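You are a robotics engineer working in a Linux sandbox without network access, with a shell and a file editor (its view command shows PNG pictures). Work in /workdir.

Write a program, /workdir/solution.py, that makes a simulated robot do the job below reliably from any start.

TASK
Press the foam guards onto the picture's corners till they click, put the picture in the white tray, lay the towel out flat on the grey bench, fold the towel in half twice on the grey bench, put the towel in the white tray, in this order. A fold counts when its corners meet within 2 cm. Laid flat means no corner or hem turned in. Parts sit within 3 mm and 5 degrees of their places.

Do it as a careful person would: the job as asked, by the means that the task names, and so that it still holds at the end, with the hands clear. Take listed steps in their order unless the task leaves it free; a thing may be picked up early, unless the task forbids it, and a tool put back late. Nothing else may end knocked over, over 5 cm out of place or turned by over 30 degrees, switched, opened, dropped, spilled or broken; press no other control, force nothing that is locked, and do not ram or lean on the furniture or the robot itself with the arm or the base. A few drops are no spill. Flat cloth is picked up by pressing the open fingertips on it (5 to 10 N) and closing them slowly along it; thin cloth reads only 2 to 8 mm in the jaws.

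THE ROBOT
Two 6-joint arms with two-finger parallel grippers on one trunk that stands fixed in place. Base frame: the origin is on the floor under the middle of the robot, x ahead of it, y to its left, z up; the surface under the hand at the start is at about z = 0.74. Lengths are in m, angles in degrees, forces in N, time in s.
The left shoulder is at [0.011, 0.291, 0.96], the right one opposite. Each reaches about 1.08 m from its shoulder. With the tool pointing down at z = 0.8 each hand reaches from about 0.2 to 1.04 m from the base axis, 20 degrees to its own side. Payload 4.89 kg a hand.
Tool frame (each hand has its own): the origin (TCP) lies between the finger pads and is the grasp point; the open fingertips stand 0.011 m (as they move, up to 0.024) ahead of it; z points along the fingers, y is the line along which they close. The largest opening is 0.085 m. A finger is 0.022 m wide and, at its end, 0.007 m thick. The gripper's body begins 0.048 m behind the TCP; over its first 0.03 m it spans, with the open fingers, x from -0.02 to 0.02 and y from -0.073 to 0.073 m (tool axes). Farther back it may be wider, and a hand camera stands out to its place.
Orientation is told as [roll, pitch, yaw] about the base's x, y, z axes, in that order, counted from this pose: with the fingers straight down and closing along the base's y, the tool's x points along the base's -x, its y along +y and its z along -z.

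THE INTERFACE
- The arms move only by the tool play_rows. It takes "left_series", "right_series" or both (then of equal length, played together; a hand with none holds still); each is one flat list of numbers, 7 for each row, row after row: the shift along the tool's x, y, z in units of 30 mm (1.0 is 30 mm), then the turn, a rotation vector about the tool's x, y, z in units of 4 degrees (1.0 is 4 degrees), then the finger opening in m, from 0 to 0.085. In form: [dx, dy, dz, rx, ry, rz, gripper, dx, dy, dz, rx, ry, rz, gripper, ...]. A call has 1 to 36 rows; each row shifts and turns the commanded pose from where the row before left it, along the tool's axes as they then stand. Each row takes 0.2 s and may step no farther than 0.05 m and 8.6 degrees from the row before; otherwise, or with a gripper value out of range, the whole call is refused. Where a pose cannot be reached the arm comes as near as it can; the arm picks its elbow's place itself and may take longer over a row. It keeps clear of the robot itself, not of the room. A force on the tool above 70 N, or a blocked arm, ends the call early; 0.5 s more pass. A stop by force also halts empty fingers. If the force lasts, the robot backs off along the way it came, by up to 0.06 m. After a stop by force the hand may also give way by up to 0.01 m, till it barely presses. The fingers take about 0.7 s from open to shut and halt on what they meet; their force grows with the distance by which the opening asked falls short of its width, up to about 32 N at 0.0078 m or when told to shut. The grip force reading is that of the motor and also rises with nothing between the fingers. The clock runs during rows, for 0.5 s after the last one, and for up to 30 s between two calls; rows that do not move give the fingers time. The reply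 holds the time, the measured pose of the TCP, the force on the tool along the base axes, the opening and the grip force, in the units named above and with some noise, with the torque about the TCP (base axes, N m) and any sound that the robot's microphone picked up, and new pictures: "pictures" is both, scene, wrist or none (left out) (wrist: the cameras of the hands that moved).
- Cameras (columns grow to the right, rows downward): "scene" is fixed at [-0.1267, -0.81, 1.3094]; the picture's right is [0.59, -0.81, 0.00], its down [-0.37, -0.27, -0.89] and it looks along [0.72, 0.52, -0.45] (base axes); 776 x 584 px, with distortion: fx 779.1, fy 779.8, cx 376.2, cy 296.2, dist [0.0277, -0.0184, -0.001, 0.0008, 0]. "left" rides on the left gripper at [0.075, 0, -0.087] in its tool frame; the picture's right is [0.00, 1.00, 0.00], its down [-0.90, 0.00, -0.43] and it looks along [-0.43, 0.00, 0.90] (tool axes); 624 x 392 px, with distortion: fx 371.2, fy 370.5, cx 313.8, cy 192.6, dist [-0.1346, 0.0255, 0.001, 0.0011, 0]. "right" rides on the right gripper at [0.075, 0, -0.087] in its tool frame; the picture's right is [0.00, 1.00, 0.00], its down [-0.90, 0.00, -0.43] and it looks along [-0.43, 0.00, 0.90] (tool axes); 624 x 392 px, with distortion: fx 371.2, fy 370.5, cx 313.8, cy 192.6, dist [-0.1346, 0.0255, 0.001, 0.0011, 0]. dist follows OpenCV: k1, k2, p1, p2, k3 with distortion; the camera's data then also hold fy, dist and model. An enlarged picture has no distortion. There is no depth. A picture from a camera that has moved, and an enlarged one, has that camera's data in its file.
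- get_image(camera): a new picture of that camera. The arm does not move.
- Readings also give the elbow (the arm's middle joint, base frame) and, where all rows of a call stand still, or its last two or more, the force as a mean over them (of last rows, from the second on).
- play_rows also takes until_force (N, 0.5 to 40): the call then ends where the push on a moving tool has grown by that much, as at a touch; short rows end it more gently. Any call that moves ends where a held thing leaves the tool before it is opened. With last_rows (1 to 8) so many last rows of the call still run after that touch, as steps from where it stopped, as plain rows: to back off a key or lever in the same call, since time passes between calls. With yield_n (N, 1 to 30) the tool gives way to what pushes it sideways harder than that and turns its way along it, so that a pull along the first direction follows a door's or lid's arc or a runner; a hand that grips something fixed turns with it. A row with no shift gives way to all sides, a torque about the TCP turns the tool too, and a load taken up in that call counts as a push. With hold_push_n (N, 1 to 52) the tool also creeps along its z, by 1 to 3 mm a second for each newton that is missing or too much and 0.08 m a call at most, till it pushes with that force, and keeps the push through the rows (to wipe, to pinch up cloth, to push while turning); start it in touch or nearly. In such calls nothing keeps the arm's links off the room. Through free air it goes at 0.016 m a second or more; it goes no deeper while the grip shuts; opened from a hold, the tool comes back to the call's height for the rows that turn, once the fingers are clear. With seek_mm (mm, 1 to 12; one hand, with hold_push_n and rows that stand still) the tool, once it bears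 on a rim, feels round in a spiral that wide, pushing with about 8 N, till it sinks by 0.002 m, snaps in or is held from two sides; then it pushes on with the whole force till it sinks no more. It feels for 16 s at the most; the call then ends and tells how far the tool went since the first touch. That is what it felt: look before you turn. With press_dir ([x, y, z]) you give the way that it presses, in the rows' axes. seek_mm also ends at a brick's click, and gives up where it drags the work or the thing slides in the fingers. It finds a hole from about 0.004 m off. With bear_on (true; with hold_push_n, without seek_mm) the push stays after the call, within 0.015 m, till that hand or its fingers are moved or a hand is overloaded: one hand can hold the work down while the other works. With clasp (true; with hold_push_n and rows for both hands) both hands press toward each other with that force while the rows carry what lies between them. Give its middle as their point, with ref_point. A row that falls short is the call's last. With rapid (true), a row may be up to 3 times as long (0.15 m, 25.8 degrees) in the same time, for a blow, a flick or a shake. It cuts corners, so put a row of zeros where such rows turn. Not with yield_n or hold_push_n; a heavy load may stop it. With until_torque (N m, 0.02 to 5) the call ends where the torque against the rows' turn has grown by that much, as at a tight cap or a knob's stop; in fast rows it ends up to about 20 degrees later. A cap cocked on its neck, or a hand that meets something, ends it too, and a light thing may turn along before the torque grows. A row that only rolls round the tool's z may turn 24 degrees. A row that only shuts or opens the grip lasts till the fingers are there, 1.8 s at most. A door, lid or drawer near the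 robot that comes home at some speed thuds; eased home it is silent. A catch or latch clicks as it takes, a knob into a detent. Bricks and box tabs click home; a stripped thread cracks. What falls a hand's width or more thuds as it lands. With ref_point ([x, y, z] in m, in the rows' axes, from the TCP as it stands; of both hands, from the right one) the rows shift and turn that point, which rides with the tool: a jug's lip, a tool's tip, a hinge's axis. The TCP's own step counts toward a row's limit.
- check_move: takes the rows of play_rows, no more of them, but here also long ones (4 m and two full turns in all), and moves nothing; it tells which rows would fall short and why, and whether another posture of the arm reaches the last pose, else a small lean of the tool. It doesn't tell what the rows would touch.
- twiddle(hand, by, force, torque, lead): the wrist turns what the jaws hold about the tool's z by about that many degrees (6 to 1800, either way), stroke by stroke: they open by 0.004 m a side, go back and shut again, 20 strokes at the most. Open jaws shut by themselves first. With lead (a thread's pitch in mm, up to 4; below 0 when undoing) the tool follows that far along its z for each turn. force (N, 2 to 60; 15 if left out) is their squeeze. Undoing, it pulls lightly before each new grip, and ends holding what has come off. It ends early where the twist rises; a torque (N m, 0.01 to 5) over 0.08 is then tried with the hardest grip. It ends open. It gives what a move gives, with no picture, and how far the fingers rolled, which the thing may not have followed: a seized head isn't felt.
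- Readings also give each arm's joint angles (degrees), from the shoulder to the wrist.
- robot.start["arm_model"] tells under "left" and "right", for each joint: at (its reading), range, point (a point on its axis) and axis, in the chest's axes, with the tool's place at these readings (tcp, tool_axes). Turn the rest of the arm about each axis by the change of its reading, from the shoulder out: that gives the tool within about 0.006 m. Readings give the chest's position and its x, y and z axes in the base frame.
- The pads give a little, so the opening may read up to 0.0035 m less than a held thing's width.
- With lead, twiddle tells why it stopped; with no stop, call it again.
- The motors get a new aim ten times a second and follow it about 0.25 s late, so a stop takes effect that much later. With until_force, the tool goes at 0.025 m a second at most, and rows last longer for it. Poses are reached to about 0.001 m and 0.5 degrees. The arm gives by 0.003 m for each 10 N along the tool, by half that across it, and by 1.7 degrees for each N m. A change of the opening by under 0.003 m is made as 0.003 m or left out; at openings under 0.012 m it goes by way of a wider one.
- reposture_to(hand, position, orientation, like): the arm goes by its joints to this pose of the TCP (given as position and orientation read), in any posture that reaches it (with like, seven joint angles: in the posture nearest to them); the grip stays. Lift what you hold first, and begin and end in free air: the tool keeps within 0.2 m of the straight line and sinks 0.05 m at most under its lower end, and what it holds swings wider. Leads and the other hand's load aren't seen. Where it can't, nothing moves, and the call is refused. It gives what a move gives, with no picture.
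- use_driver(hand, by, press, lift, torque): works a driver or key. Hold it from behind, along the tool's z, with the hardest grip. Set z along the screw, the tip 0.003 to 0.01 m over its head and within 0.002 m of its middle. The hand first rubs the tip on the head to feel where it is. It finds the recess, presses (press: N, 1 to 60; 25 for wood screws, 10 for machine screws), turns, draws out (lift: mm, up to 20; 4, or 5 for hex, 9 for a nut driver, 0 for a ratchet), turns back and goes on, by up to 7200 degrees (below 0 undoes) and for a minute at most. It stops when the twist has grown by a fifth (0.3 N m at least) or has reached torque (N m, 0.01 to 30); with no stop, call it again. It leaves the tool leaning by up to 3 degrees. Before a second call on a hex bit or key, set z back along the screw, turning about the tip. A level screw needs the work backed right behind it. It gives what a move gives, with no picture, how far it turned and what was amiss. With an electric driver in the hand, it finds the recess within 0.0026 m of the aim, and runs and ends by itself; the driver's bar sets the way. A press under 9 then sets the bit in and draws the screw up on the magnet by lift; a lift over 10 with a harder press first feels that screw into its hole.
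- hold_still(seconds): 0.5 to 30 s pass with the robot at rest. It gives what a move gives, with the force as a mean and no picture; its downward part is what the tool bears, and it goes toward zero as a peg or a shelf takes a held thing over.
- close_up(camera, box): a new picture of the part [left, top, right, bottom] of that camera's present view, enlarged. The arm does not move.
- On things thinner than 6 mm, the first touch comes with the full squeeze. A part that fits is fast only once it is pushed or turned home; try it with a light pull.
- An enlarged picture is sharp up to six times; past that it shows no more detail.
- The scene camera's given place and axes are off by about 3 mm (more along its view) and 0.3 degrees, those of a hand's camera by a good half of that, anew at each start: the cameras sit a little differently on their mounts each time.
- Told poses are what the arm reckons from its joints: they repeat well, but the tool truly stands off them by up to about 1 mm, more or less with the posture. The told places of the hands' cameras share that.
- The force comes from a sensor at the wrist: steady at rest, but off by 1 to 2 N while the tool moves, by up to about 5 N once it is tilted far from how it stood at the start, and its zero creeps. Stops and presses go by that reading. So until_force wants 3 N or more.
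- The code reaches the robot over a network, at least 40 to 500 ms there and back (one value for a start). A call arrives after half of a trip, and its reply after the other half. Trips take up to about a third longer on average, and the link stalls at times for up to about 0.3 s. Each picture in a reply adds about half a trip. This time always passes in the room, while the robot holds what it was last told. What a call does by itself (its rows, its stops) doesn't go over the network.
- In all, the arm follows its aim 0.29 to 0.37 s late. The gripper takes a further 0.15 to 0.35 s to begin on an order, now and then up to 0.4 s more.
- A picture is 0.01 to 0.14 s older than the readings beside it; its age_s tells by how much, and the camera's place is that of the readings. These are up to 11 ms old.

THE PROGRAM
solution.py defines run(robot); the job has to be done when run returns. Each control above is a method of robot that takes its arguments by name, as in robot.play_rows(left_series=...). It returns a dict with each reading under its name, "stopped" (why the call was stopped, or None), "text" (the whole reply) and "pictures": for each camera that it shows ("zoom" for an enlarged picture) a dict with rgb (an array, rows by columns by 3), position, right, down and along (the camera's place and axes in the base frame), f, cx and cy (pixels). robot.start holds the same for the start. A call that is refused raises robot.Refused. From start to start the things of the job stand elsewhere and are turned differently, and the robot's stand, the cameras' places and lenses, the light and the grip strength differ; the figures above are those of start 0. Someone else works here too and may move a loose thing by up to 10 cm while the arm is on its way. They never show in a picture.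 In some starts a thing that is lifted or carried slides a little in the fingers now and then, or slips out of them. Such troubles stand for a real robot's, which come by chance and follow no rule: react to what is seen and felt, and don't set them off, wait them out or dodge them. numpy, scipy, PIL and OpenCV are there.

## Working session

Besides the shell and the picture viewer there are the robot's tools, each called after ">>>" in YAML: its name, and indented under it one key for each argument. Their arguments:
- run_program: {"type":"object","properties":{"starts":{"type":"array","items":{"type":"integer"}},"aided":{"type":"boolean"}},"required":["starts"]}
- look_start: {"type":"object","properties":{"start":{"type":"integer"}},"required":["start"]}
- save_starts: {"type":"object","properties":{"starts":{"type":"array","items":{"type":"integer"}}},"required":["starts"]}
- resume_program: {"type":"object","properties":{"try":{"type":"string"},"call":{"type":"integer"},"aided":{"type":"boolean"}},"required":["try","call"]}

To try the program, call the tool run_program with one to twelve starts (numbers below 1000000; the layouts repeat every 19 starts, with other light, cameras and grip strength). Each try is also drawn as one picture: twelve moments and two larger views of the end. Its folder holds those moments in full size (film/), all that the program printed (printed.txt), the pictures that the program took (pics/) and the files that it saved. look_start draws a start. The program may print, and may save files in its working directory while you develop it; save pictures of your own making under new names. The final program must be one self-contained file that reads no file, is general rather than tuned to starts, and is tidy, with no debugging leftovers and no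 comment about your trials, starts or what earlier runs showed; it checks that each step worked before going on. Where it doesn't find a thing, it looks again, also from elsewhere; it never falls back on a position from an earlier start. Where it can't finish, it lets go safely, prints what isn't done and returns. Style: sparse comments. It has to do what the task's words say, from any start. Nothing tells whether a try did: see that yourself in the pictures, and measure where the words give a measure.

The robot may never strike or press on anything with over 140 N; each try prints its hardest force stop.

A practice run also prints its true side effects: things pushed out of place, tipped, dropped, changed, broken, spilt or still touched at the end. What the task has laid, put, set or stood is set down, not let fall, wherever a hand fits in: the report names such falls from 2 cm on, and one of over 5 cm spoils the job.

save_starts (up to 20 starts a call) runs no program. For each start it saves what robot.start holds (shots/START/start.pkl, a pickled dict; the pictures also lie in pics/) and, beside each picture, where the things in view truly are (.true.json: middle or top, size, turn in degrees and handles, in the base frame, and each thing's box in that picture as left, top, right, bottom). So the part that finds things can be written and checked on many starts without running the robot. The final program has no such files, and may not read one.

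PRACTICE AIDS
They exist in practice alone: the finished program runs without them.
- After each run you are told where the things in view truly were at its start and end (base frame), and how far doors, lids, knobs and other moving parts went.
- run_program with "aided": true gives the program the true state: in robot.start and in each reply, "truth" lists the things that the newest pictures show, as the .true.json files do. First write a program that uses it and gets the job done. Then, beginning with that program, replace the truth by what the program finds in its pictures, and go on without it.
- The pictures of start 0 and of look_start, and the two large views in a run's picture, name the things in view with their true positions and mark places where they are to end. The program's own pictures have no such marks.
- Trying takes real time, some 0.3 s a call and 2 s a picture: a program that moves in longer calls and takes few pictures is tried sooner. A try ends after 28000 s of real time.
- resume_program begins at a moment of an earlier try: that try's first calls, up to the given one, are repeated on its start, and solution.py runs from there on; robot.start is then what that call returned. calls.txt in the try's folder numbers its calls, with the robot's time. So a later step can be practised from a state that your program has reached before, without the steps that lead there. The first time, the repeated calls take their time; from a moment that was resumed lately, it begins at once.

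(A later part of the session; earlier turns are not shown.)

```bash
cd /workdir && cat dev/rigid.py dev/main.py
```

```text
class Unfinished(Exception):
    pass


def seat(frame, k):
    """The pose of a guard on the frame's corner k."""
    corner = -(oblong(*FRAME_SIZE) - oblong(0.037, 0.037))[k]
    return np.array([*place(frame, corner)[:2], frame[2] + 90 * k])


def beyond(pose, size, P):
    """How far points lie outside an oblong thing."""
    return (np.abs(local(pose, P)) - np.array(size) / 2).max(-1)


def bar_grips(frame):
    """Tool poses over the middles of the frame's long bars."""
    return [(place(frame, (0, side * (FRAME_SIZE[1] - BAR) / 2), 0.8), down(frame[2] + flip)) for side in (1, -1) for flip in (0, 180)]


class Packer(Scout):
    """The steps with the board, the guards and the picture."""

    def survey(self):
        views = []
        for x, slant in ((0.47, -8), (0.72, 17), (0.55, 5)):
            spread = 0.12 * (x == 0.55)
            self.travel({'left': eye(np.array([x, 0.15 + spread, BENCH]), 0.54, 0, slant),
                         'right': eye(np.array([x, -0.42 - spread, BENCH]), 0.54, 0, slant)}, pictures='wrist')
            views += [self.view(h) for h in HANDS]
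            if len(views) == 2:
                continue
            self.front = find_front(views)
            if self.front is not None:
                self.front += 0.009
                self.tray = find_tray(views, (0.6, -0.45), (0.4, 0.45))
                self.frame = find_frame(views, (0.6, 0.05), (0.4, 0.5))
                self.board = None if self.frame is None else find_board(views, self.frame, 0.3, self.front)
                self.towel = Cloth(views, (0.6, -0.1), (0.45, 0.45), BENCH + 0.01)
                if self.tray is not None and self.board is not None and self.towel.found:
                    log('survey', len(views), 'front %.3f' % self.front, miss(self, 'white tray', self.tray), miss(self, 'picture', self.frame), miss(self, 'picture board', self.board))  #D
                    return
        raise Unfinished('the board, the picture, the towel and the tray were not all found')

    def locate_frame(self, h, foot=BOARD_TOP):
        for rise, half in ((0.26, 0.14), (0.45, 0.3), (0.5, 0.45)):
            view = self.look(h, at(self.frame, foot), rise, None if half < 0.3 else 0 if half < 0.4 else 90 * SIDE[h])
            frame = find_frame([view], self.frame, half, foot)
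            if frame is not None:
                frame[2] = self.frame[2] + wrap(frame[2] - self.frame[2], 180)
                self.frame = frame
                return view
        raise Unfinished('the picture was not found')

    def grip_frame(self, h, grip, foot=BOARD_TOP):
        """Takes the frame by a long bar; grip is an index into bar_grips."""
        p, R = bar_grips(self.frame)[grip]
        self.travel({h: (at(p, foot + 0.1), R, 0.034)}, pictures='wrist')
        frame, agree = fit_frame([self.view(h)], self.frame, foot)
        log('bar agree %.2f' % agree, miss(self, 'picture', frame))  #D
        if agree < 0.4:
            return False
        self.frame = frame
        p, R = bar_grips(frame)[grip]
        self.move(h, (at(p, foot + 0.052), R))
        self.move(h, (at(p, foot + 0.021),), until_force=4)
        if self.pos[h][2] < foot + 0.037:
            self.move(h, (self.pos[h] + 0.002 * UP,), (None, None, 0.0))
            if abs(self.gap(h) - BAR) < 0.004:
                return True
        self.move(h, (None, None, 0.034), (at(p, foot + 0.1),))
        return False

    def plan_lane(self):
        """Chooses the strip of bench for the towel: beside the tray and in reach of both hands."""
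        self.near = max(0.40, self.front + 0.035)
        tray_side = place(self.tray, oblong(*TRAY_SIZE))[:, 1].max()
        self.lane = max(tray_side + 0.20, -0.15, 0.29 - math.sqrt(max(0.89 ** 2 - (self.near + 0.34) ** 2, 0)))

    def lane_shift(self):
        """The slide of the board that frees the lane and leaves the picture in reach of the right hand."""
        shift = max(0, self.lane + 0.20 - place(self.board, oblong(*BOARD_SIZE))[:, 1].min()) * Y
        while (min(apart(p + shift, (0.06, -0.42)) for p, _ in bar_grips(self.frame)) > 0.87
               and self.board[0] + shift[0] > self.front + 0.09):
            shift -= 0.01 * X
        return shift

    def clear_lane(self):
        """Slides the board aside by the picture, which sits between its stops."""
        h = 'left'
        for _ in range(5):
            self.plan_lane()
            shift = self.lane_shift()
            if np.linalg.norm(shift) < 0.015:
                return
            self.uncover(self.frame, FRAME_SIZE)
            grips = bar_grips(self.frame)
            grip = min(range(4), key=lambda k: apart(grips[k][0], self.board) + 1e-4 * abs(wrap(lean_and_yaw(grips[k][1])[1]))
                       + (self.ease(h, grips[k], (grips[k][0] + shift, grips[k][1])) < 0))
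            if self.grip_frame(h, grip):
                self.home = self.board if self.home is None else self.home
                start = self.pos[h].copy()
                self.move(h, (start + shift[1] * Y - 0.001 * UP,), (start + shift - 0.001 * UP,), step=0.013)
                self.frame[:2] += (self.pos[h] - start)[:2]
                self.move(h, (None, None, 0.034), (at(self.pos[h], 0.86),))
            self.locate_frame(h)
            self.locate_board(self.frame)
            log('pulled', shift.round(3), 'lane %.3f %.3f' % (self.near, self.lane), miss(self, 'picture board', self.board))  #D
        raise Unfinished('the board could not be slid out of the way')

    def locate_board(self, near):
        views = []
        for rise, yaw, half in ((0.42, 0, 0.3), (0.45, 60, 0.3), (0.5, -50, 0.45)):
            views.append(self.look('left', at(near, BOARD_TOP), rise, yaw))
            board = find_board(views, near, half, self.front)
            if board is not None and apart(board, near) > 0.05 and len(views) == 1:
                near = board
            elif board is not None:
                board[2] = self.board[2] + wrap(board[2] - self.board[2], 180)
                self.board = board
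                return views
        raise Unfinished('the board was not found')

    def loose_guards(self):
        """Looks for guards that are on no corner yet."""
        top, views = BOARD_TOP + GUARD_HEIGHT, []
        spot = at(2 * self.board - self.frame, top)
        for rise, yaw, half in ((0.24, None, 0.13), (0.4, 0, 0.3), (0.4, 90, 0.35)):
            views.append(self.look('left', spot if half < 0.3 else at(self.board, top), rise, yaw))
            guards = [g for g in find_guards(views, spot, half, top)
                      if all(apart(g, seat(self.frame, k)) > 0.02 for k in self.clicked)]
            if len(guards) >= 4 - len(self.clicked):
                break
        if not guards:
            raise Unfinished('no loose guard was found')
        return guards

    def fit_guards(self):
        """Each guard goes on the corner that matches its place among the four."""
        if beyond(self.home if self.home is not None else self.board, BOARD_SIZE, self.towel.outline).min() < 0:
            self.see_towel(BENCH + 0.01)
            self.uncover(self.board, BOARD_SIZE)
        guards = self.loose_guards()
        self.calibrate('left', guards, BOARD_TOP + GUARD_HEIGHT)
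        self.locate_frame('left')
        for _ in range(9):
            if len(self.clicked) == 4:
                return
            if not guards:
                self.locate_frame('left')
                self.locate_board(self.board)
                guards = self.loose_guards()
            plans = []
            for n, k, side in itertools.product(range(len(guards)), {0, 1, 2, 3} - self.clicked, (0, 1)):
                start, end = (self.guard_grip(pose, side) for pose in (guards[n], seat(self.frame, k)))
                rolls = arm_shape('left', *map(np.array, zip((self.pos['left'], self.rot['left']), start, end)))[1]
                stray = apart(guards[n], 2 * self.board - self.frame + 0.8 * (seat(self.frame, k) - self.frame))
                plans.append((np.abs(np.diff(rolls)) @ (0.5, 1) + 1e5 * max(stray - 0.025, 0) + 1000 * (self.ease('left', start, end) < 0), n, k, side))
            _, n, k, side = min(plans)
            held = self.take_guard(guards.pop(n), side)
            if held is not None and self.set_guard(held, k, side) and self.press_guard(k):
                self.clicked.add(k)
            else:
                guards = []
        raise Unfinished('not all guards clicked on')

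    @staticmethod
    def guard_grip(pose, side, z=0.8):
        """The tool pose across a guard's full width, with the camera on its inner side."""
        return place(pose, np.roll((-0.007, 0), side), z), down(pose[2] + 180 + 90 * side)

    def take_guard(self, guard, side):
        h, top = 'left', BOARD_TOP + GUARD_HEIGHT
        self.travel({h: (*self.guard_grip(guard, side, top + 0.065), 0.062)}, height=0.83, pictures='wrist')
        guard, agree = fit_guard([self.view(h)], guard, top, (0.007, 0.005, 0.003, 0.0015))
        log('guard agree %.2f' % agree, miss(self, 'corner guard', guard, 360))  #D
        if agree < 0.6:
            return None
        p, R = self.guard_grip(guard, side, top + GUARD_GRIP - 0.001)
        self.move(h, (p + 0.018 * UP, R))
        self.move(h, (p,), until_force=5)
        if not self.cut:
            self.move(h, (None, None, 0.05), (p + 0.0005 * UP, None, 0.044), (p + 0.001 * UP, None, 0.04))
            self.move(h, (p + 0.0015 * UP, None, 0.036), (), ())
            log(' grip', self.gap(h), self.last[h + '_finger_force'], self.force(h))  #D
            if self.squeeze(h) > 1.5:
                return guard
        self.move(h, (None, None, 0.062), (p + 0.06 * UP,))
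        return None

    def set_guard(self, guard, k, side):
        """Carries the held guard low to corner k, lines it up by sight and starts it on."""
        h, origin = 'left', (self.pos['left'].copy(), self.rot['left'])
        rest = BOARD_TOP + FRAME_HEIGHT + GUARD_HEIGHT + GUARD_GRIP
        p, R = self.guard_grip(seat(self.frame, k), side, rest + 0.006)
        self.move(h, (at(origin[0], rest + 0.015),), (p + 0.009 * UP, R), (p,), (), (), (), step=0.03, pictures='wrist')
        held = seat(self.frame, k)
        for attempt in range(5):
            if self.squeeze(h) < 1.5:
                self.move(h, (at(self.pos[h], 0.86), None, OPEN))
                return False
            view = self.view(h)
            squash = np.roll((1, min(self.gap(h) / 0.048, 1)), side)
            held, agree = fit_guard([view], held, self.measured(h)[0][2] - GUARD_GRIP, squash=squash)
            frame, fits = fit_frame([view], self.frame)
            log(' over', k, self.gap(h), self.squeeze(h), 'agree %.2f %.2f' % (agree, fits), miss(self, 'corner guard', held, 360), miss(self, 'picture', frame), 'off', ((seat(frame, k) - held) * [1000, 1000, 1]).round(1))  #D
            if agree < 0.5 or fits < 0.3:
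                break
            self.frame, goal = frame, seat(frame, k)
            spin, off = turn(UP, wrap(goal[2] - held[2])), apart(goal, held) + 0.0004 * abs(wrap(goal[2] - held[2]))
            p, R = at(goal, 0) + spin @ (self.pos[h] - at(held, 0)), spin @ self.rot[h]
            held = goal
            if off > 0.002 and attempt < 2 or self.gap(h) < 0.045:
                self.move(h, (p, R), (), (), pictures='wrist')
                continue
            self.heard = ''
            self.move(h, (at(p, rest + 0.002), R))
            self.move(h, (at(p, rest - 0.0075),), step=0.003, until_force=6)
            log(' in %.1f' % (1000 * (rest - self.pos[h][2])), self.force(h))  #D
            if self.pos[h][2] > rest - 0.006:
                self.move(h, (), (), (), hold_push_n=15, seek_mm=4)
                log(' seek %.1f' % (1000 * (rest - self.pos[h][2])), self.force(h))  #D
            if self.pos[h][2] < rest - 0.006:
                self.move(h, (None, None, 0.06), (at(self.pos[h], rest + 0.03),))
                return True
            self.move(h, (p,), (), pictures='wrist')
        self.move(h, (at(self.pos[h], rest + 0.015),), (at(origin[0], rest + 0.015), origin[1]), (origin[0] + 0.008 * UP,), step=0.03)
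        self.move(h, (origin[0],), until_force=4)
        self.move(h, (None, None, 0.062), (at(origin[0], 0.86),))
        return False

    def press_guard(self, k):
        """Presses a started guard home with shut fingers."""
        h, home = 'left', BOARD_TOP + FRAME_HEIGHT + GUARD_CAP + tip_lead(0)
        for spot in ((-0.005, -0.005), (0.006, -0.009), (-0.009, 0.006)):
            p = place(seat(self.frame, k), spot, home)
            self.move(h, (None, None, 0.0), (p + 0.03 * UP,), (p + 0.013 * UP,))
            self.move(h, (p - 0.004 * UP,), step=0.004, until_force=5)
            if self.pos[h][2] > home - 0.003:
                self.go({h: (), 'rows': 6}, hold_push_n=35)
            level = self.measured(h)[0][2] - home
            log(' press %.1f' % (1000 * level), 'snap' in self.heard, self.force(h))  #D
            self.move(h, (p + 0.03 * UP,))
            if 'snap' in self.heard and abs(level) < 0.003:
                return True
        return False

    def watch_tray(self):
        """Checks with the left camera that the tray is still where it was; tells if it has moved."""
        self.travel({'left': eye(at(self.tray, TRAY_RIM), 0.4, -90, 45)}, pictures='wrist')
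        tray = find_tray([self.view('left')], self.tray, 0.3)
        log('watch', None if tray is None else miss(self, 'white tray', tray))  #D
        if tray is None or apart(tray, self.tray) < 0.015:
            return False
        tray[2] = self.tray[2] + wrap(tray[2] - self.tray[2], 180)
        self.tray = tray
        return True

    def locate_tray(self):
        views = []
        for rise, yaw in ((0.42, 0), (0.45, 70), (0.5, -50)):
            views.append(self.look('right', at(self.tray, TRAY_RIM), rise, yaw))
            tray = find_tray(views, self.tray, 0.33)
            if tray is not None:
                self.tray = tray
                return views
        raise Unfinished('the tray was not found')

    def box_picture(self):
        h, foot = 'right', BOARD_TOP
        for _ in range(4):
            self.locate_tray()
            self.locate_frame(h, foot)
            plans = []
            for grip, flip in itertools.product(range(4), (90, 270)):
                start, end = bar_grips(self.frame)[grip], bar_grips(self.tray + (0, 0, flip))[grip]
                rolls = arm_shape(h, *map(np.array, zip(start, end)))[1]
                ease = self.ease(h, start, end, (start[0] + 0.06 * UP, start[1]))
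                plans.append((abs(rolls[1] - rolls[0]) + abs(rolls[0]) / 4 - 20000 * min(ease - 0.01, 0), grip, flip))
            _, grip, flip = min(plans)
            if not self.grip_frame(h, grip, foot):
                continue
            lift = self.pos[h][2] - foot
            high = TRAY_RIM + 0.045 + lift
            p, R = bar_grips(self.tray + (0, 0, flip))[grip]
            self.move(h, (at(self.pos[h], high),), (at(p, high), R), step=0.03)
            log('carried', self.gap(h), self.force(h), fact(self, 'picture'))  #D
            if self.gap(h) > 0.01 and self.watch_tray():
                p, R = bar_grips(self.tray + (0, 0, flip))[grip]
                self.move(h, (at(p, high), R), step=0.03)
            if self.gap(h) > 0.01:
                self.move(h, (at(p, TRAY_FLOOR + lift - 0.004),), until_force=5)
                if 0.003 < self.pos[h][2] - TRAY_FLOOR - lift < 0.04:
                    self.move(h, (at(p, TRAY_FLOOR + lift),), until_force=12)
            log('set down %.1f' % (1000 * (self.pos[h][2] - lift - TRAY_FLOOR)), self.force(h))  #D
            self.frame = self.tray + (*(self.pos[h] - p)[:2], flip)
            self.move(h, (None, None, 0.034), (), (at(self.pos[h], 0.86),))
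            foot = TRAY_FLOOR if beyond(self.tray, TRAY_SIZE, self.frame) < 0 else BENCH
            view = self.locate_frame(h, foot)
            log('boxed', miss(self, 'picture', self.frame), fact(self, 'picture'))  #D
            if beyond(self.tray, TRAY_SIZE, place(self.frame, oblong(*FRAME_SIZE))).max() < 0:
                top, seats = foot + FRAME_HEIGHT + GUARD_CAP, [seat(self.frame, k) for k in range(4)]
                fits = [fit_guard([view], pose, top) for pose in seats]
                log('seats', [(round(agree, 2), round(1000 * apart(pose, goal), 1)) for (pose, agree), goal in zip(fits, seats)])  #D
                if any(agree < 0.4 or apart(pose, goal) > 0.004 for (pose, agree), goal in zip(fits, seats)):
                    print('A guard does not seem to sit on its corner.')
                self.calibrate(h, seats, top)
                return
        raise Unfinished('the picture is not in the tray')

    def restore_board(self):
        """Pushes the board back to its place, along its own axes, with both fingertips on an edge."""
        h = 'left'
        for _ in range(8):
            if self.home is None:
                return
            self.locate_board(self.board)
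            off, twist = local(self.board, self.home), wrap(self.home[2] - self.board[2], 180)
            log('restore', (off * 1000).round(), round(twist, 1), miss(self, 'picture board', self.board))  #D
            if np.linalg.norm(off) < 0.015 and abs(twist) < 8:
                return
            pushes = []
            for axis, share, flip in itertools.product((0, 1), (1, 0.7, 0.4), (0, 180)):
                yaw = self.board[2] + 90 * axis + 180 * (off[axis] < 0)
                shift, swing = max(abs(off[axis]) * share, 0.004), np.clip(twist, -15, 15)
                end = at(self.board, 0) + shift * heading(yaw)
                back, z = BOARD_SIZE[axis] / 2 + 0.011, BENCH + 0.005 + tip_lead(OPEN)
                first = (at(self.board, z) - (back + 0.018) * heading(yaw), down(yaw + flip))
                last = (at(end, z) - back * heading(yaw + swing), down(yaw + swing + flip))
                rim = place((*end[:2], self.board[2]), oblong(*BOARD_SIZE) * np.array([1, 0.5, 0])[:, None, None])
                safe = (end[0] > min(self.front + 0.07, self.board[0]) and beyond(self.tray, TRAY_SIZE, rim).min() > 0.02
                        and end[0] < self.front + 0.68 and self.ease(h, first, last, (first[0] + 0.1 * UP, first[1])) >= 0)
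                if safe:
                    pushes.append((shift - 1e-5 * abs(wrap(yaw + flip)), first, last, end))
            if not pushes:
                break
            _, first, last, end = max(pushes, key=lambda push: push[0])
            self.travel({h: (first[0] + 0.025 * UP, first[1], OPEN)}, height=0.84)
            self.move(h, (first[0],), until_force=5)
            if not self.cut:
                self.move(h, (first[0] + 0.018 * unit(last[0] - first[0]),), last, step=0.016)
                self.board = np.array([*end[:2], self.board[2]])
            self.move(h, (self.pos[h] - 0.008 * unit(last[0] - first[0]),), (at(self.pos[h], 0.86) - 0.008 * unit(last[0] - first[0]),))
        raise Unfinished('the board is not back in its place')
def run(robot):
    job = Job(robot)
    try:
        job.survey()
        job.clear_lane()
        job.fit_guards()
        job.box_picture()
        corners = job.lay_flat()
        job.fold_lengthwise(corners)
        job.box_towel(job.fold_across(corners))
        job.restore_board()
    except Unfinished as e:
        print('Not done:', e)
    job.travel(PARK, pictures='both')
```

```bash
cd /workdir && cat dev/soft.py dev/scout.py dev/cloth.py
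```

```text
TIP = 0.0235


def tip_at(p, R, grip=None):
    """The tool pose that puts the shut fingertips at p."""
    return np.asarray(p, float) - TIP * R[:, 2], R, grip


def tilt(R, way, angle):
    """Leans the tool so that the fingers point partly along the way."""
    return turn(np.cross(way, UP), angle) @ R


class Job(Packer):
    """Adds the steps with the towel."""

    def __init__(self, robot):
        super().__init__(robot)
        self.home, self.clicked = None, set()
        absorb(robot.start)  #D

    def tip(self, h):
        return self.pos[h] + TIP * self.rot[h][:, 2]

    def see_towel(self, z=BENCH + 0.005, views=()):
        """Looks until the towel's whole outline has been in sight."""
        views, spot = list(views), self.towel.centre
        elsewhere = iter([(0.55, self.lane), (0.75, self.lane), (0.6, self.lane - 0.25), (0.6, self.lane + 0.2)])
        for n in range(6):
            if n or not views:
                views.append(self.look('right', at(spot, z), 0.42, 0))
            towel = Cloth(views, (0.6, self.lane), 0.46, z)
            spot = towel.hidden if towel.found else next(elsewhere, None)
            if spot is None or towel.found and n >= 3:
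                break
        if not towel.found:
            raise Unfinished('the towel was not found')
        self.towel = towel
        return towel

    def see_lane(self, x, z=BENCH + 0.005):
        """Looks down on the lane with both cameras."""
        self.travel({h: (np.array([x, self.lane + 0.14 * SIDE[h], 1.0]), down(-90 * SIDE[h]), OPEN) for h in HANDS}, pictures='wrist')
        return self.see_towel(z, [self.view(h) for h in HANDS])

    def pinch(self, spots, opening=0.04):
        """Presses the open fingertips on the cloth and shuts them slowly; tells if every hand holds some."""
        self.travel({h: tip_at(at(p, 0.82), R, opening) for h, (p, R) in spots.items()})
        self.go({h: tip_at(at(p, 0.775), R) for h, (p, R) in spots.items()})
        for h, (p, R) in spots.items():
            self.move(h, tip_at(at(p, BENCH - 0.005), R), until_force=4)
        self.go(*[{h: (None, None, w) for h in spots} for w in (*np.arange(opening - 0.006, 0.011, -0.006), 0.0)], hold_push_n=7)
        self.go({h: (self.pos[h] + 0.03 * UP,) for h in spots})
        log('pinch', [(self.gap(h), mm(own()[np.linalg.norm(own() - self.tip(h), axis=1).argmin()] - self.tip(h)), int(np.linalg.norm(own() - self.tip(h), axis=1).argmin())) for h in spots])  #D
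        return all(self.gap(h) > 0.0015 for h in spots)

    def let_go(self, hands, opening=0.04):
        """Lowers held cloth until it touches, and opens."""
        self.go({h: tip_at(at(self.tip(h), BENCH + 0.02), self.rot[h]) for h in hands}, until_force=4)
        self.go({h: (None, None, opening) for h in hands} | {'rows': 3}, {h: (at(self.pos[h], 0.88),) for h in hands})

    def uncover(self, pose, size):
        """Draws the towel off a thing."""
        for _ in range(3):
            cloth = self.towel.chart.P[cv2.erode(self.towel.mask, disc(0.012, self.towel.chart.res)) > 0]
            over = cloth[beyond(pose, size, cloth) < -0.006]
            free = cloth[beyond(self.board, BOARD_SIZE, cloth) > 0.04]
            if len(over) < 30 or not len(free):
                return
            spot = free[np.argmin(np.linalg.norm(free - over.mean(0), axis=1))]
            way = unit(at(spot - over.mean(0), 0))
            log('uncover', len(over), spot.round(3), way.round(2))  #D
            if self.pinch({'left': (spot, down(wrap(bearing(way), 180)))}):
                reach = np.max((spot - over) @ way) - 0.01
                self.move('left', tip_at(at(spot + 0.3 * reach * way, 0.84), self.rot['left']), tip_at(at(spot + reach * way, 0.82), self.rot['left']), step=0.02)
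            self.let_go(['left'])
            self.see_towel(BENCH + 0.01)

    def hem_grips(self, towel):
        for pinches in towel.hems():
            spots = {}
            for h, (p, along) in zip(HANDS, sorted(pinches, key=lambda pinch: -pinch[0] @ heading(80))):
                spots[h] = (p, down(bearing(along) + 90 * SIDE[h]))
            for flips in itertools.product((0, 180), repeat=2):
                poses = {h: (p, turn(UP, flip) @ R) for (h, (p, R)), flip in zip(spots.items(), flips)}
                clear = all(beyond(self.tray, TRAY_SIZE, p) > 0.05 for p, _ in poses.values())
                if clear and self.room({h: [tip_at(at(p, 0.745), R)] for h, (p, R) in poses.items()}) >= -0.005:
                    return poses, flips
        return None, None

    def drape(self, flips):
        """Lifts the towel by a hem, draws the hem taut and lays the towel toward the robot."""
        def both(x, z, width, lean=0, grip=None, **pace):
            return {h: tip_at((x, self.lane + SIDE[h] * width / 2, z), tilt(down(flip), X, lean), grip) for h, flip in zip(HANDS, flips)} | pace

        self.go({h: (at(self.pos[h], 0.95),) for h in HANDS}, both(0.6, 1.17, 0.18))
        self.go(both(0.6, 1.17, 0.285), until_force=3)
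        width = self.pos['left'][1] - self.pos['right'][1] - 0.003
        log('taut %.3f' % width, [self.gap(h) for h in HANDS])  #D
        x = self.near + 0.01
        self.go(both(0.92, 1.17, width, 45, step=0.03), both(0.92, 1.17, width, 45, rows=4),
                both(x + 0.06, 0.79, width, step=0.025), both(x, 0.75, width, step=0.02))
        self.go(both(x, 0.75, width + 0.02, 0, 0.03, rows=3), both(x, 0.746, width + 0.04), both(x, 0.746, 0.33, step=0.01), both(x, 0.83, 0.33))

    def lay_flat(self):
        towel = self.see_towel(BENCH + 0.008)
        for _ in range(7):
            spots, flips = self.hem_grips(towel)
            if spots is None:
                raise Unfinished('the towel shows no two corners to take it by')
            if self.pinch(spots):
                self.drape(flips)
            else:
                self.let_go(HANDS)
            towel = self.see_lane(self.near + 0.22)
            corners = towel.flat()
            if corners is not None and apart(corners.mean(0), (self.near + 0.2, self.lane)) < 0.08:
                return corners
        raise Unfinished('the towel does not lie flat')

    def scoop(self, spots, depth, push, lean, layers):
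        """Takes an edge: one finger stays on the cloth that far in while the other slides in under it.
        A spot is a point on the edge, the way out across the edge and the upright tool's rotation."""
        sin, cos = math.sin(math.radians(lean)), math.cos(math.radians(lean))
        wide, R = (depth + 0.011) / cos, {h: tilt(R, -out, lean) for h, (_, out, R) in spots.items()}

        def inner(opening):
            return BENCH + max(0.002 * layers, (opening + 0.007) * sin)

        def pose(h, opening, z):
            p, out, _ = spots[h]
            return at(p - out * depth, z) + (out * cos - UP * sin) * opening / 2 - tip_lead(opening) * R[h][:, 2]

        z = max(inner(wide) + 0.004, BENCH + LAYER * layers + 0.002)
        self.travel({h: (pose(h, wide, z + 0.06), R[h], wide) for h in spots})
        self.go({h: (pose(h, wide, z),) for h in spots}, step=0.03)
        steps = np.linspace(wide, 0.012, int((wide - 0.012) / 0.004) + 1)
        self.go({h: () for h in spots} | {'rows': 6},
                *[{h: (pose(h, now, inner(now) + z - inner(wide)), None, ask) for h in spots}
                  for now, ask in zip([*steps, 0.002 * layers + 0.002], [*steps[1:], 0.0, 0.0])], hold_push_n=push)
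        log('scoop', [(self.gap(h), round(self.tip(h)[2], 4)) for h in spots])  #D
        return all(self.gap(h) > 0.001 for h in spots)

    def carry_over(self, goals, way, peak, end, lean):
        """Arches the held edge over to the goals and slips the fingers off it."""
        start, R = {h: self.tip(h) for h in goals}, dict(self.rot)
        length = np.mean([apart(start[h], goals[h]) for h in goals])

        def leg(t, z, **pace):
            return {h: tip_at(at(start[h] + (goals[h] - start[h]) * t, z), tilt(R[h], way, -lean * t)) for h in goals} | pace

        self.go(leg(0.03 / length, BENCH + 0.048), leg(0.38, BENCH + peak), leg(0.62, BENCH + peak - 0.005),
                leg(1 - 0.025 / length, end + 0.03), leg(1, end, step=0.012), step=0.022)
        log('held', [self.gap(h) for h in goals])  #D
        self.go({h: (self.pos[h] + 0.006 * way, None, 0.03) for h in goals} | {'rows': 3},
                {h: (self.pos[h] + 0.035 * UP + 0.012 * way,) for h in goals} | {'step': 0.012},
                {h: (at(self.pos[h] + 0.012 * way, 0.9),) for h in goals})

    def fold_lengthwise(self, corners):
        near_right, far_right, far_left, near_left = corners
        hem, goal = unit(far_left - far_right), unit(near_left - near_right)
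        out, way = np.cross(hem, UP), np.cross(UP, goal)
        spots = {h: (p - SIDE[h] * 0.02 * hem, out, down(bearing(out) - 90 * SIDE[h])) for h, p in zip(HANDS, (far_left, far_right))}
        self.scoop(spots, 0.037, 7, 2, 1)
        self.carry_over({'left': near_left - 0.028 * goal - 0.036 * way, 'right': near_right + 0.02 * goal - 0.034 * way}, way, 0.133, 0.755, 0)
        before = own()  #D
        towel = self.see_lane(self.near + 0.1, BENCH + 0.008)
        log('FOLD1', mm(own()[1] - own()[2]), mm(own()[0] - own()[3]), 'STILL', mm(own() - before), 'seen', mm(towel.corners()[0] - corners[[0, 0, 3, 3]]), towel_fact())  #D
        return towel

    def fold_across(self, corners):
        near_right, _, _, near_left = corners
        out = unit(near_left - near_right)
        along = np.cross(out, UP)
        back = {'left': 0.024, 'right': 0.178}
        self.scoop({h: (near_left + along * back[h], out, tilt(down(bearing(along)), along * SIDE[h], 9)) for h in HANDS}, 0.033, 8, 9, 2)
        self.carry_over({h: near_right + along * back[h] + 0.0155 * out for h in HANDS}, -out, 0.098, 0.764, 39)
        self.towel.centre = near_right + 0.1 * along + 0.07 * out
        towel = self.see_towel(BENCH + 0.012)
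        log('FOLD2', *spread(), 'seen', mm(towel.corners()[0] - near_right), 'c3', mm(own()[np.linalg.norm(own() - near_right, axis=1).argmin()] - near_right), towel_fact())  #D
        return towel

    def box_towel(self, towel):
        h = 'right'
        near_right, far_right, _, near_left = towel.corners()[0]
        along = unit(far_right - near_right)
        left = np.cross(UP, along)
        self.locate_tray()
        self.locate_frame(h, TRAY_FLOOR)
        self.scoop({h: (near_right + 0.047 * left, -along, down(bearing(along) + 90))}, 0.045, 7, 27, 4)
        start, R = self.tip(h), self.rot[h]
        self.move(h, *[tip_at(at(start + x * along, z), R) for x, z in ((0.015, 0.79), (0.14, 0.93), (0.17, 1.03))], step=0.025)
        yaw = wrap(self.frame[2], 180)
        R = turn(UP, yaw - bearing(along)) @ R
        end = place((*self.frame[:2], yaw), (-0.088 + 0.04, -0.068 + 0.047))
        legs = [tip_at(at(end + x * heading(yaw), z), R) for x, z in ((0.16, 1.03), (0.16, 0.97), (0.15, 0.93), (0.03, 0.822), (0.0, 0.796))]
        self.move(h, legs[0], (), (), step=0.025)
        self.move(h, *legs[1:], step=0.02)
        p = self.pos[h]
        self.move(h, (p - 0.01 * heading(yaw), None, 0.04), (), (), (p - 0.02 * heading(yaw) + 0.04 * UP,), (at(p, 0.93),), step=0.03)
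        self.look(h, at(self.tray, 0.78), 0.3, 0)
        log('BOXED', *spread(), mm(local((*self.frame[:2], yaw), own()[3])), towel_fact(), fact(self, 'picture'))  #D
def eye(P, rise, yaw, slant=0.0):
    """The tool pose from which the hand's camera sees P clear of the fingers, from that much higher."""
    R = down(yaw, 17.5 - slant)
    return P + rise * (UP - math.tan(math.radians(slant)) * heading(yaw)) - R @ LENS, R, OPEN


class Scout(Rig):
    """Adds looking with the hands' cameras."""

    def __init__(self, robot):
        super().__init__(robot)
        self.white = dict.fromkeys(HANDS)
        self.mount = {h: np.zeros(6) for h in HANDS}

    def view(self, h):
        if h not in (self.last.get('pictures') or {}):
            self.move(h, (), pictures='wrist')
        view = View(self.last['pictures'][h], self.measured(h), self.gap(h), self.white[h], self.mount[h])
        self.white[h] = view.white
        return view

    def look(self, h, P, rise, yaw=None, slant=0):
        if yaw is None:
            yaw = lean_and_yaw(self.rot[h])[1]
            yaw = yaw if self.ease(h, eye(P, rise, yaw, slant)) >= 0 else bearing(P - (0.06, 0.42 * SIDE[h], 0))
        ways = sorted(itertools.product((0, 12, 24, 36), range(-150, 181, 30)), key=lambda w: w[0] + abs(w[1]) / 4)
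        poses = [eye(P, rise, yaw + swing, slant + lean) for lean, swing in ways]
        pose = next((p for p in poses if p[0][0] < 0.92 and self.ease(h, p) >= 0), None)
        goals = {h: pose or max(poses, key=lambda p: self.ease(h, p))}
        if apart(self.pos[OTHER[h]], P) < min(0.4, apart(PARK[OTHER[h]][0], P) - 0.02):
            goals[OTHER[h]] = PARK[OTHER[h]]
        self.travel(goals, height=0.86, pictures='wrist')
        return self.view(h)

    def calibrate(self, h, guards, top):
        """Finds how the camera sits on its mount from the guards' apparent shifts between views."""
        middle, yaw = at(np.mean(guards, 0), top), wrap(lean_and_yaw(self.rot[h])[1], 90)
        rows, spots = [], []
        for swing, rise in ((0, 0.2), (90, 0.28), (170, 0.2), (-90, 0.2)):
            view = self.look(h, middle, rise, yaw + swing * SIDE[h])
            for k, guard in enumerate(guards):
                pose, agree = fit_guard([view], guard, top, (0.008, 0.005, 0.003, 0.0015))
                if agree > 0.7:
                    ray = at(pose, top) - view.c
                    flat = (np.eye(3) - np.outer(ray, UP) / ray[2])[:2]
                    rows.append(np.c_[-flat @ view.A.T, -flat @ np.cross(view.A, ray).T, np.kron(np.eye(len(guards))[k], np.eye(2))])
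                    spots.append(pose[:2] - guard[:2])
        if len(rows) >= 6:
            J, shift = np.vstack(rows), np.concatenate(spots)
            doubt = np.r_[0.002, 0.002, 0.003, [0.003] * 3, [0.1] * 2 * len(guards)]
            weight = np.ones(len(shift))
            for _ in range(4):
                fit = np.linalg.solve(J.T @ (J * weight[:, None]) + np.diag((0.0004 / doubt) ** 2), J.T @ (weight * shift))
                weight = 1 / (1 + ((shift - J @ fit) / 0.001) ** 2)
            self.mount[h] += fit[:6]
            log('mount', h, len(rows), (fit[:6] * 1000).round(1), 'rms %.2f' % (1000 * np.std(shift - J @ fit)), [miss(self, 'corner guard', g + [*fit[6 + 2 * k:8 + 2 * k], 0], 360) for k, g in enumerate(guards)])  #D
TOWEL_SIZE, LAYER = (0.295, 0.414), 0.0055
STRIPE, RED_BAND, SELVAGE = 0.0162, 0.0535, 0.0008


def disc(radius, res):
    return cv2.getStructuringElement(cv2.MORPH_ELLIPSE, (2 * round(radius / res) + 1,) * 2)


class Cloth:
    """The towel as seen from above: its mask, its cream stripes and its outline, which runs anticlockwise."""

    STEP = 0.002

    def __init__(self, views, centre, half, z):
        self.chart = chart = Chart(views, centre, half, 0.0015, z)
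        red, self.seen = chart.draw('red')
        red = cv2.morphologyEx(np.uint8(red > 0.5), cv2.MORPH_OPEN, disc(0.003, chart.res))
        banded = cv2.morphologyEx(red, cv2.MORPH_CLOSE, disc(0.012, chart.res))
        count, labels, stats, _ = cv2.connectedComponentsWithStats(banded)
        self.found = count > 1 and stats[1:, 4].max() * chart.res ** 2 > 0.008
        if not self.found:
            return
        self.red = red * (labels == 1 + np.argmax(stats[1:, 4]))
        self.cream = self.adjoining(chart.draw('cream')[0] > 0.5, chart.draw('light')[0], banded)
        whole = cv2.morphologyEx(self.red | self.cream, cv2.MORPH_CLOSE, disc(0.0045, chart.res))
        whole = cv2.morphologyEx(whole, cv2.MORPH_OPEN, disc(0.003, chart.res))
        contour = max(cv2.findContours(whole, cv2.RETR_EXTERNAL, cv2.CHAIN_APPROX_NONE)[0], key=cv2.contourArea)
        self.mask = cv2.drawContours(np.zeros_like(whole), [contour], -1, 1, -1)
        self.cream *= self.mask
        self.area = self.mask.sum() * chart.res ** 2
        self.centre = chart.P[self.mask > 0].mean(0)
        hidden = chart.point(contour[cv2.erode(self.seen, np.ones((7, 7)), borderValue=0)[contour[:, 0, 1], contour[:, 0, 0]] == 0, 0, ::-1])
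        self.hidden = hidden[len(hidden) // 2] if len(hidden) > 3 else None
        ring = gaussian_filter1d(chart.point(contour[:, 0, ::-1]), 1.2, axis=0, mode='wrap')
        if np.cross(ring, np.roll(ring, -1, 0))[:, 2].sum() < 0:
            ring = ring[::-1]
        run = np.r_[0, np.cumsum(np.linalg.norm(np.diff(ring, axis=0), axis=1))]
        self.outline = np.stack([np.interp(np.arange(0, run[-1], self.STEP), run, c) for c in ring.T], 1)

    def adjoining(self, pale, light, banded):
        """The pale cells between red bands, or next to one and lighter than the bench beyond."""
        cells, nearest = distance_transform_edt(self.red == 0, return_indices=True)
        way = (np.indices(pale.shape) - nearest) / np.maximum(cells, 1)
        beyond = map_coordinates(light, nearest + way * 0.026 / self.chart.res, order=0, mode='nearest')
        pale = pale & ((banded > 0) | (light > 1.07 * beyond)) & (cells * self.chart.res < STRIPE + 0.005)
        return np.uint8(pale & pale[tuple(np.int32(np.round(nearest + way * np.minimum(cells, 4))))] & (self.red == 0))

    def share(self, mask, P, radius):
        near = (np.linalg.norm(self.chart.P - at(P, self.chart.z), axis=-1) < radius) & (self.mask > 0)
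        return mask[near].mean() if near.any() else 0.0

    def along(self, i, start, end):
        steps = np.arange(round(abs(start) / self.STEP), round(abs(end) / self.STEP) + 1) * int(np.sign(end))
        return self.outline[(i + steps) % len(self.outline)]

    def tips(self):
        """Where the outline is pointed: index, angle, and the ways along the outline forward and back."""
        k = round(0.03 / self.STEP)
        ahead, behind = np.roll(self.outline, -k, 0) - self.outline, np.roll(self.outline, k, 0) - self.outline
        angle = np.degrees(np.arctan2(np.cross(ahead, behind)[:, 2], np.sum(ahead * behind, 1))) % 360
        peaks = (angle == minimum_filter1d(angle, 2 * k + 1, mode='wrap')) & (angle < 145)
        return [(i, angle[i], unit(ahead[i]), unit(behind[i])) for i in np.flatnonzero(peaks)]

    def hems(self):
        """Pairs of pinches (spot, way along the hem) that may be the two ends of a short hem, the likeliest first."""
        tips, pairs = self.tips(), []
        pale = [self.share(self.cream, self.outline[tip[0]], 0.034) for tip in tips]
        for (a, first), (b, second) in itertools.permutations(enumerate(tips), 2):
            p, q = self.outline[first[0]], self.outline[second[0]]
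            span, way = apart(p, q), (second[0] - first[0]) % len(self.outline) * self.STEP
            if not 0.11 < span < 0.45 or way > len(self.outline) * self.STEP / 2:
                continue
            cost = sum(max(tip[1] - 95, 0) / 30 + abs(tip[1] - 90) / 100 for tip in (first, second))
            cost += max(0.2 - span, 0) / 0.04 + 2 * (span > 0.315) + max(way - 0.32, 0) / 0.1
            striped = min(pale[a], pale[b]) > 0.3 and span > 0.26
            cost += 0.6 if striped else min(pale[a] * 10, 1.5) + min(pale[b] * 10, 1.5)
            pinches = []
            for tip, spot, along, side in ((first, p, first[2], 1), (second, q, second[3], -1)):
                pinches.append((spot + 0.027 * turn(UP, side * min(tip[1] / 2, 28)) @ along, along))
            pairs.append((cost, pinches))
        return [pinches for _, pinches in sorted(pairs, key=lambda pair: pair[0])]

    def corners(self):
        """The outline's four corners (near right, far right, far left, near left), and how much of each is missing."""
        found, missing = [], []
        yaw = wrap(cv2.minAreaRect(np.float32(self.outline[:, :2]))[2], 90)
        for slant in (-135, -45, 45, 135):
            i = np.argmax(self.outline @ heading(yaw + slant))
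            lines = []
            for sign in (1, -1):
                dx, dy, x, y = cv2.fitLine(np.float32(self.along(i, sign * 0.008, sign * 0.05)[:, :2]), cv2.DIST_HUBER, 0.001, 1e-4, 1e-4)[:, 0]
                inward = np.array([-dy, dx]) * np.sign(np.array([-dy, dx]) @ (self.centre[:2] - (x, y)))
                lines.append((inward, inward @ (x, y) + SELVAGE))
            (n, c), (m, d) = lines
            square = abs(n @ m) < 0.45
            corner = at(np.linalg.solve([n, m], [c, d]), self.chart.z) if square else self.outline[i]
            found.append(corner)
            missing.append(apart(corner, self.outline[i]) if square else 0.03)
        return np.array(found), np.array(missing)

    def flat(self):
        """The corners if the towel lies square and open, with no corner or hem turned in."""
        corners, missing = self.corners()
        lengths = np.array([apart(corners[k], corners[k - 1]) for k in range(4)])
        error = lengths - np.tile(TOWEL_SIZE, 2)
        log('flat?', 'area %.4f' % self.area, (error * 1000).round(), (missing * 1000).round(), mm(corners[:, None] - own()[np.linalg.norm(corners[:, None] - own(), axis=-1).argmin(1)][:, None]), towel_fact())  #D
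        return corners if self.area > 0.117 and missing.max() < 0.0065 and -0.016 < error.min() and error.max() < 0.012 else None
```

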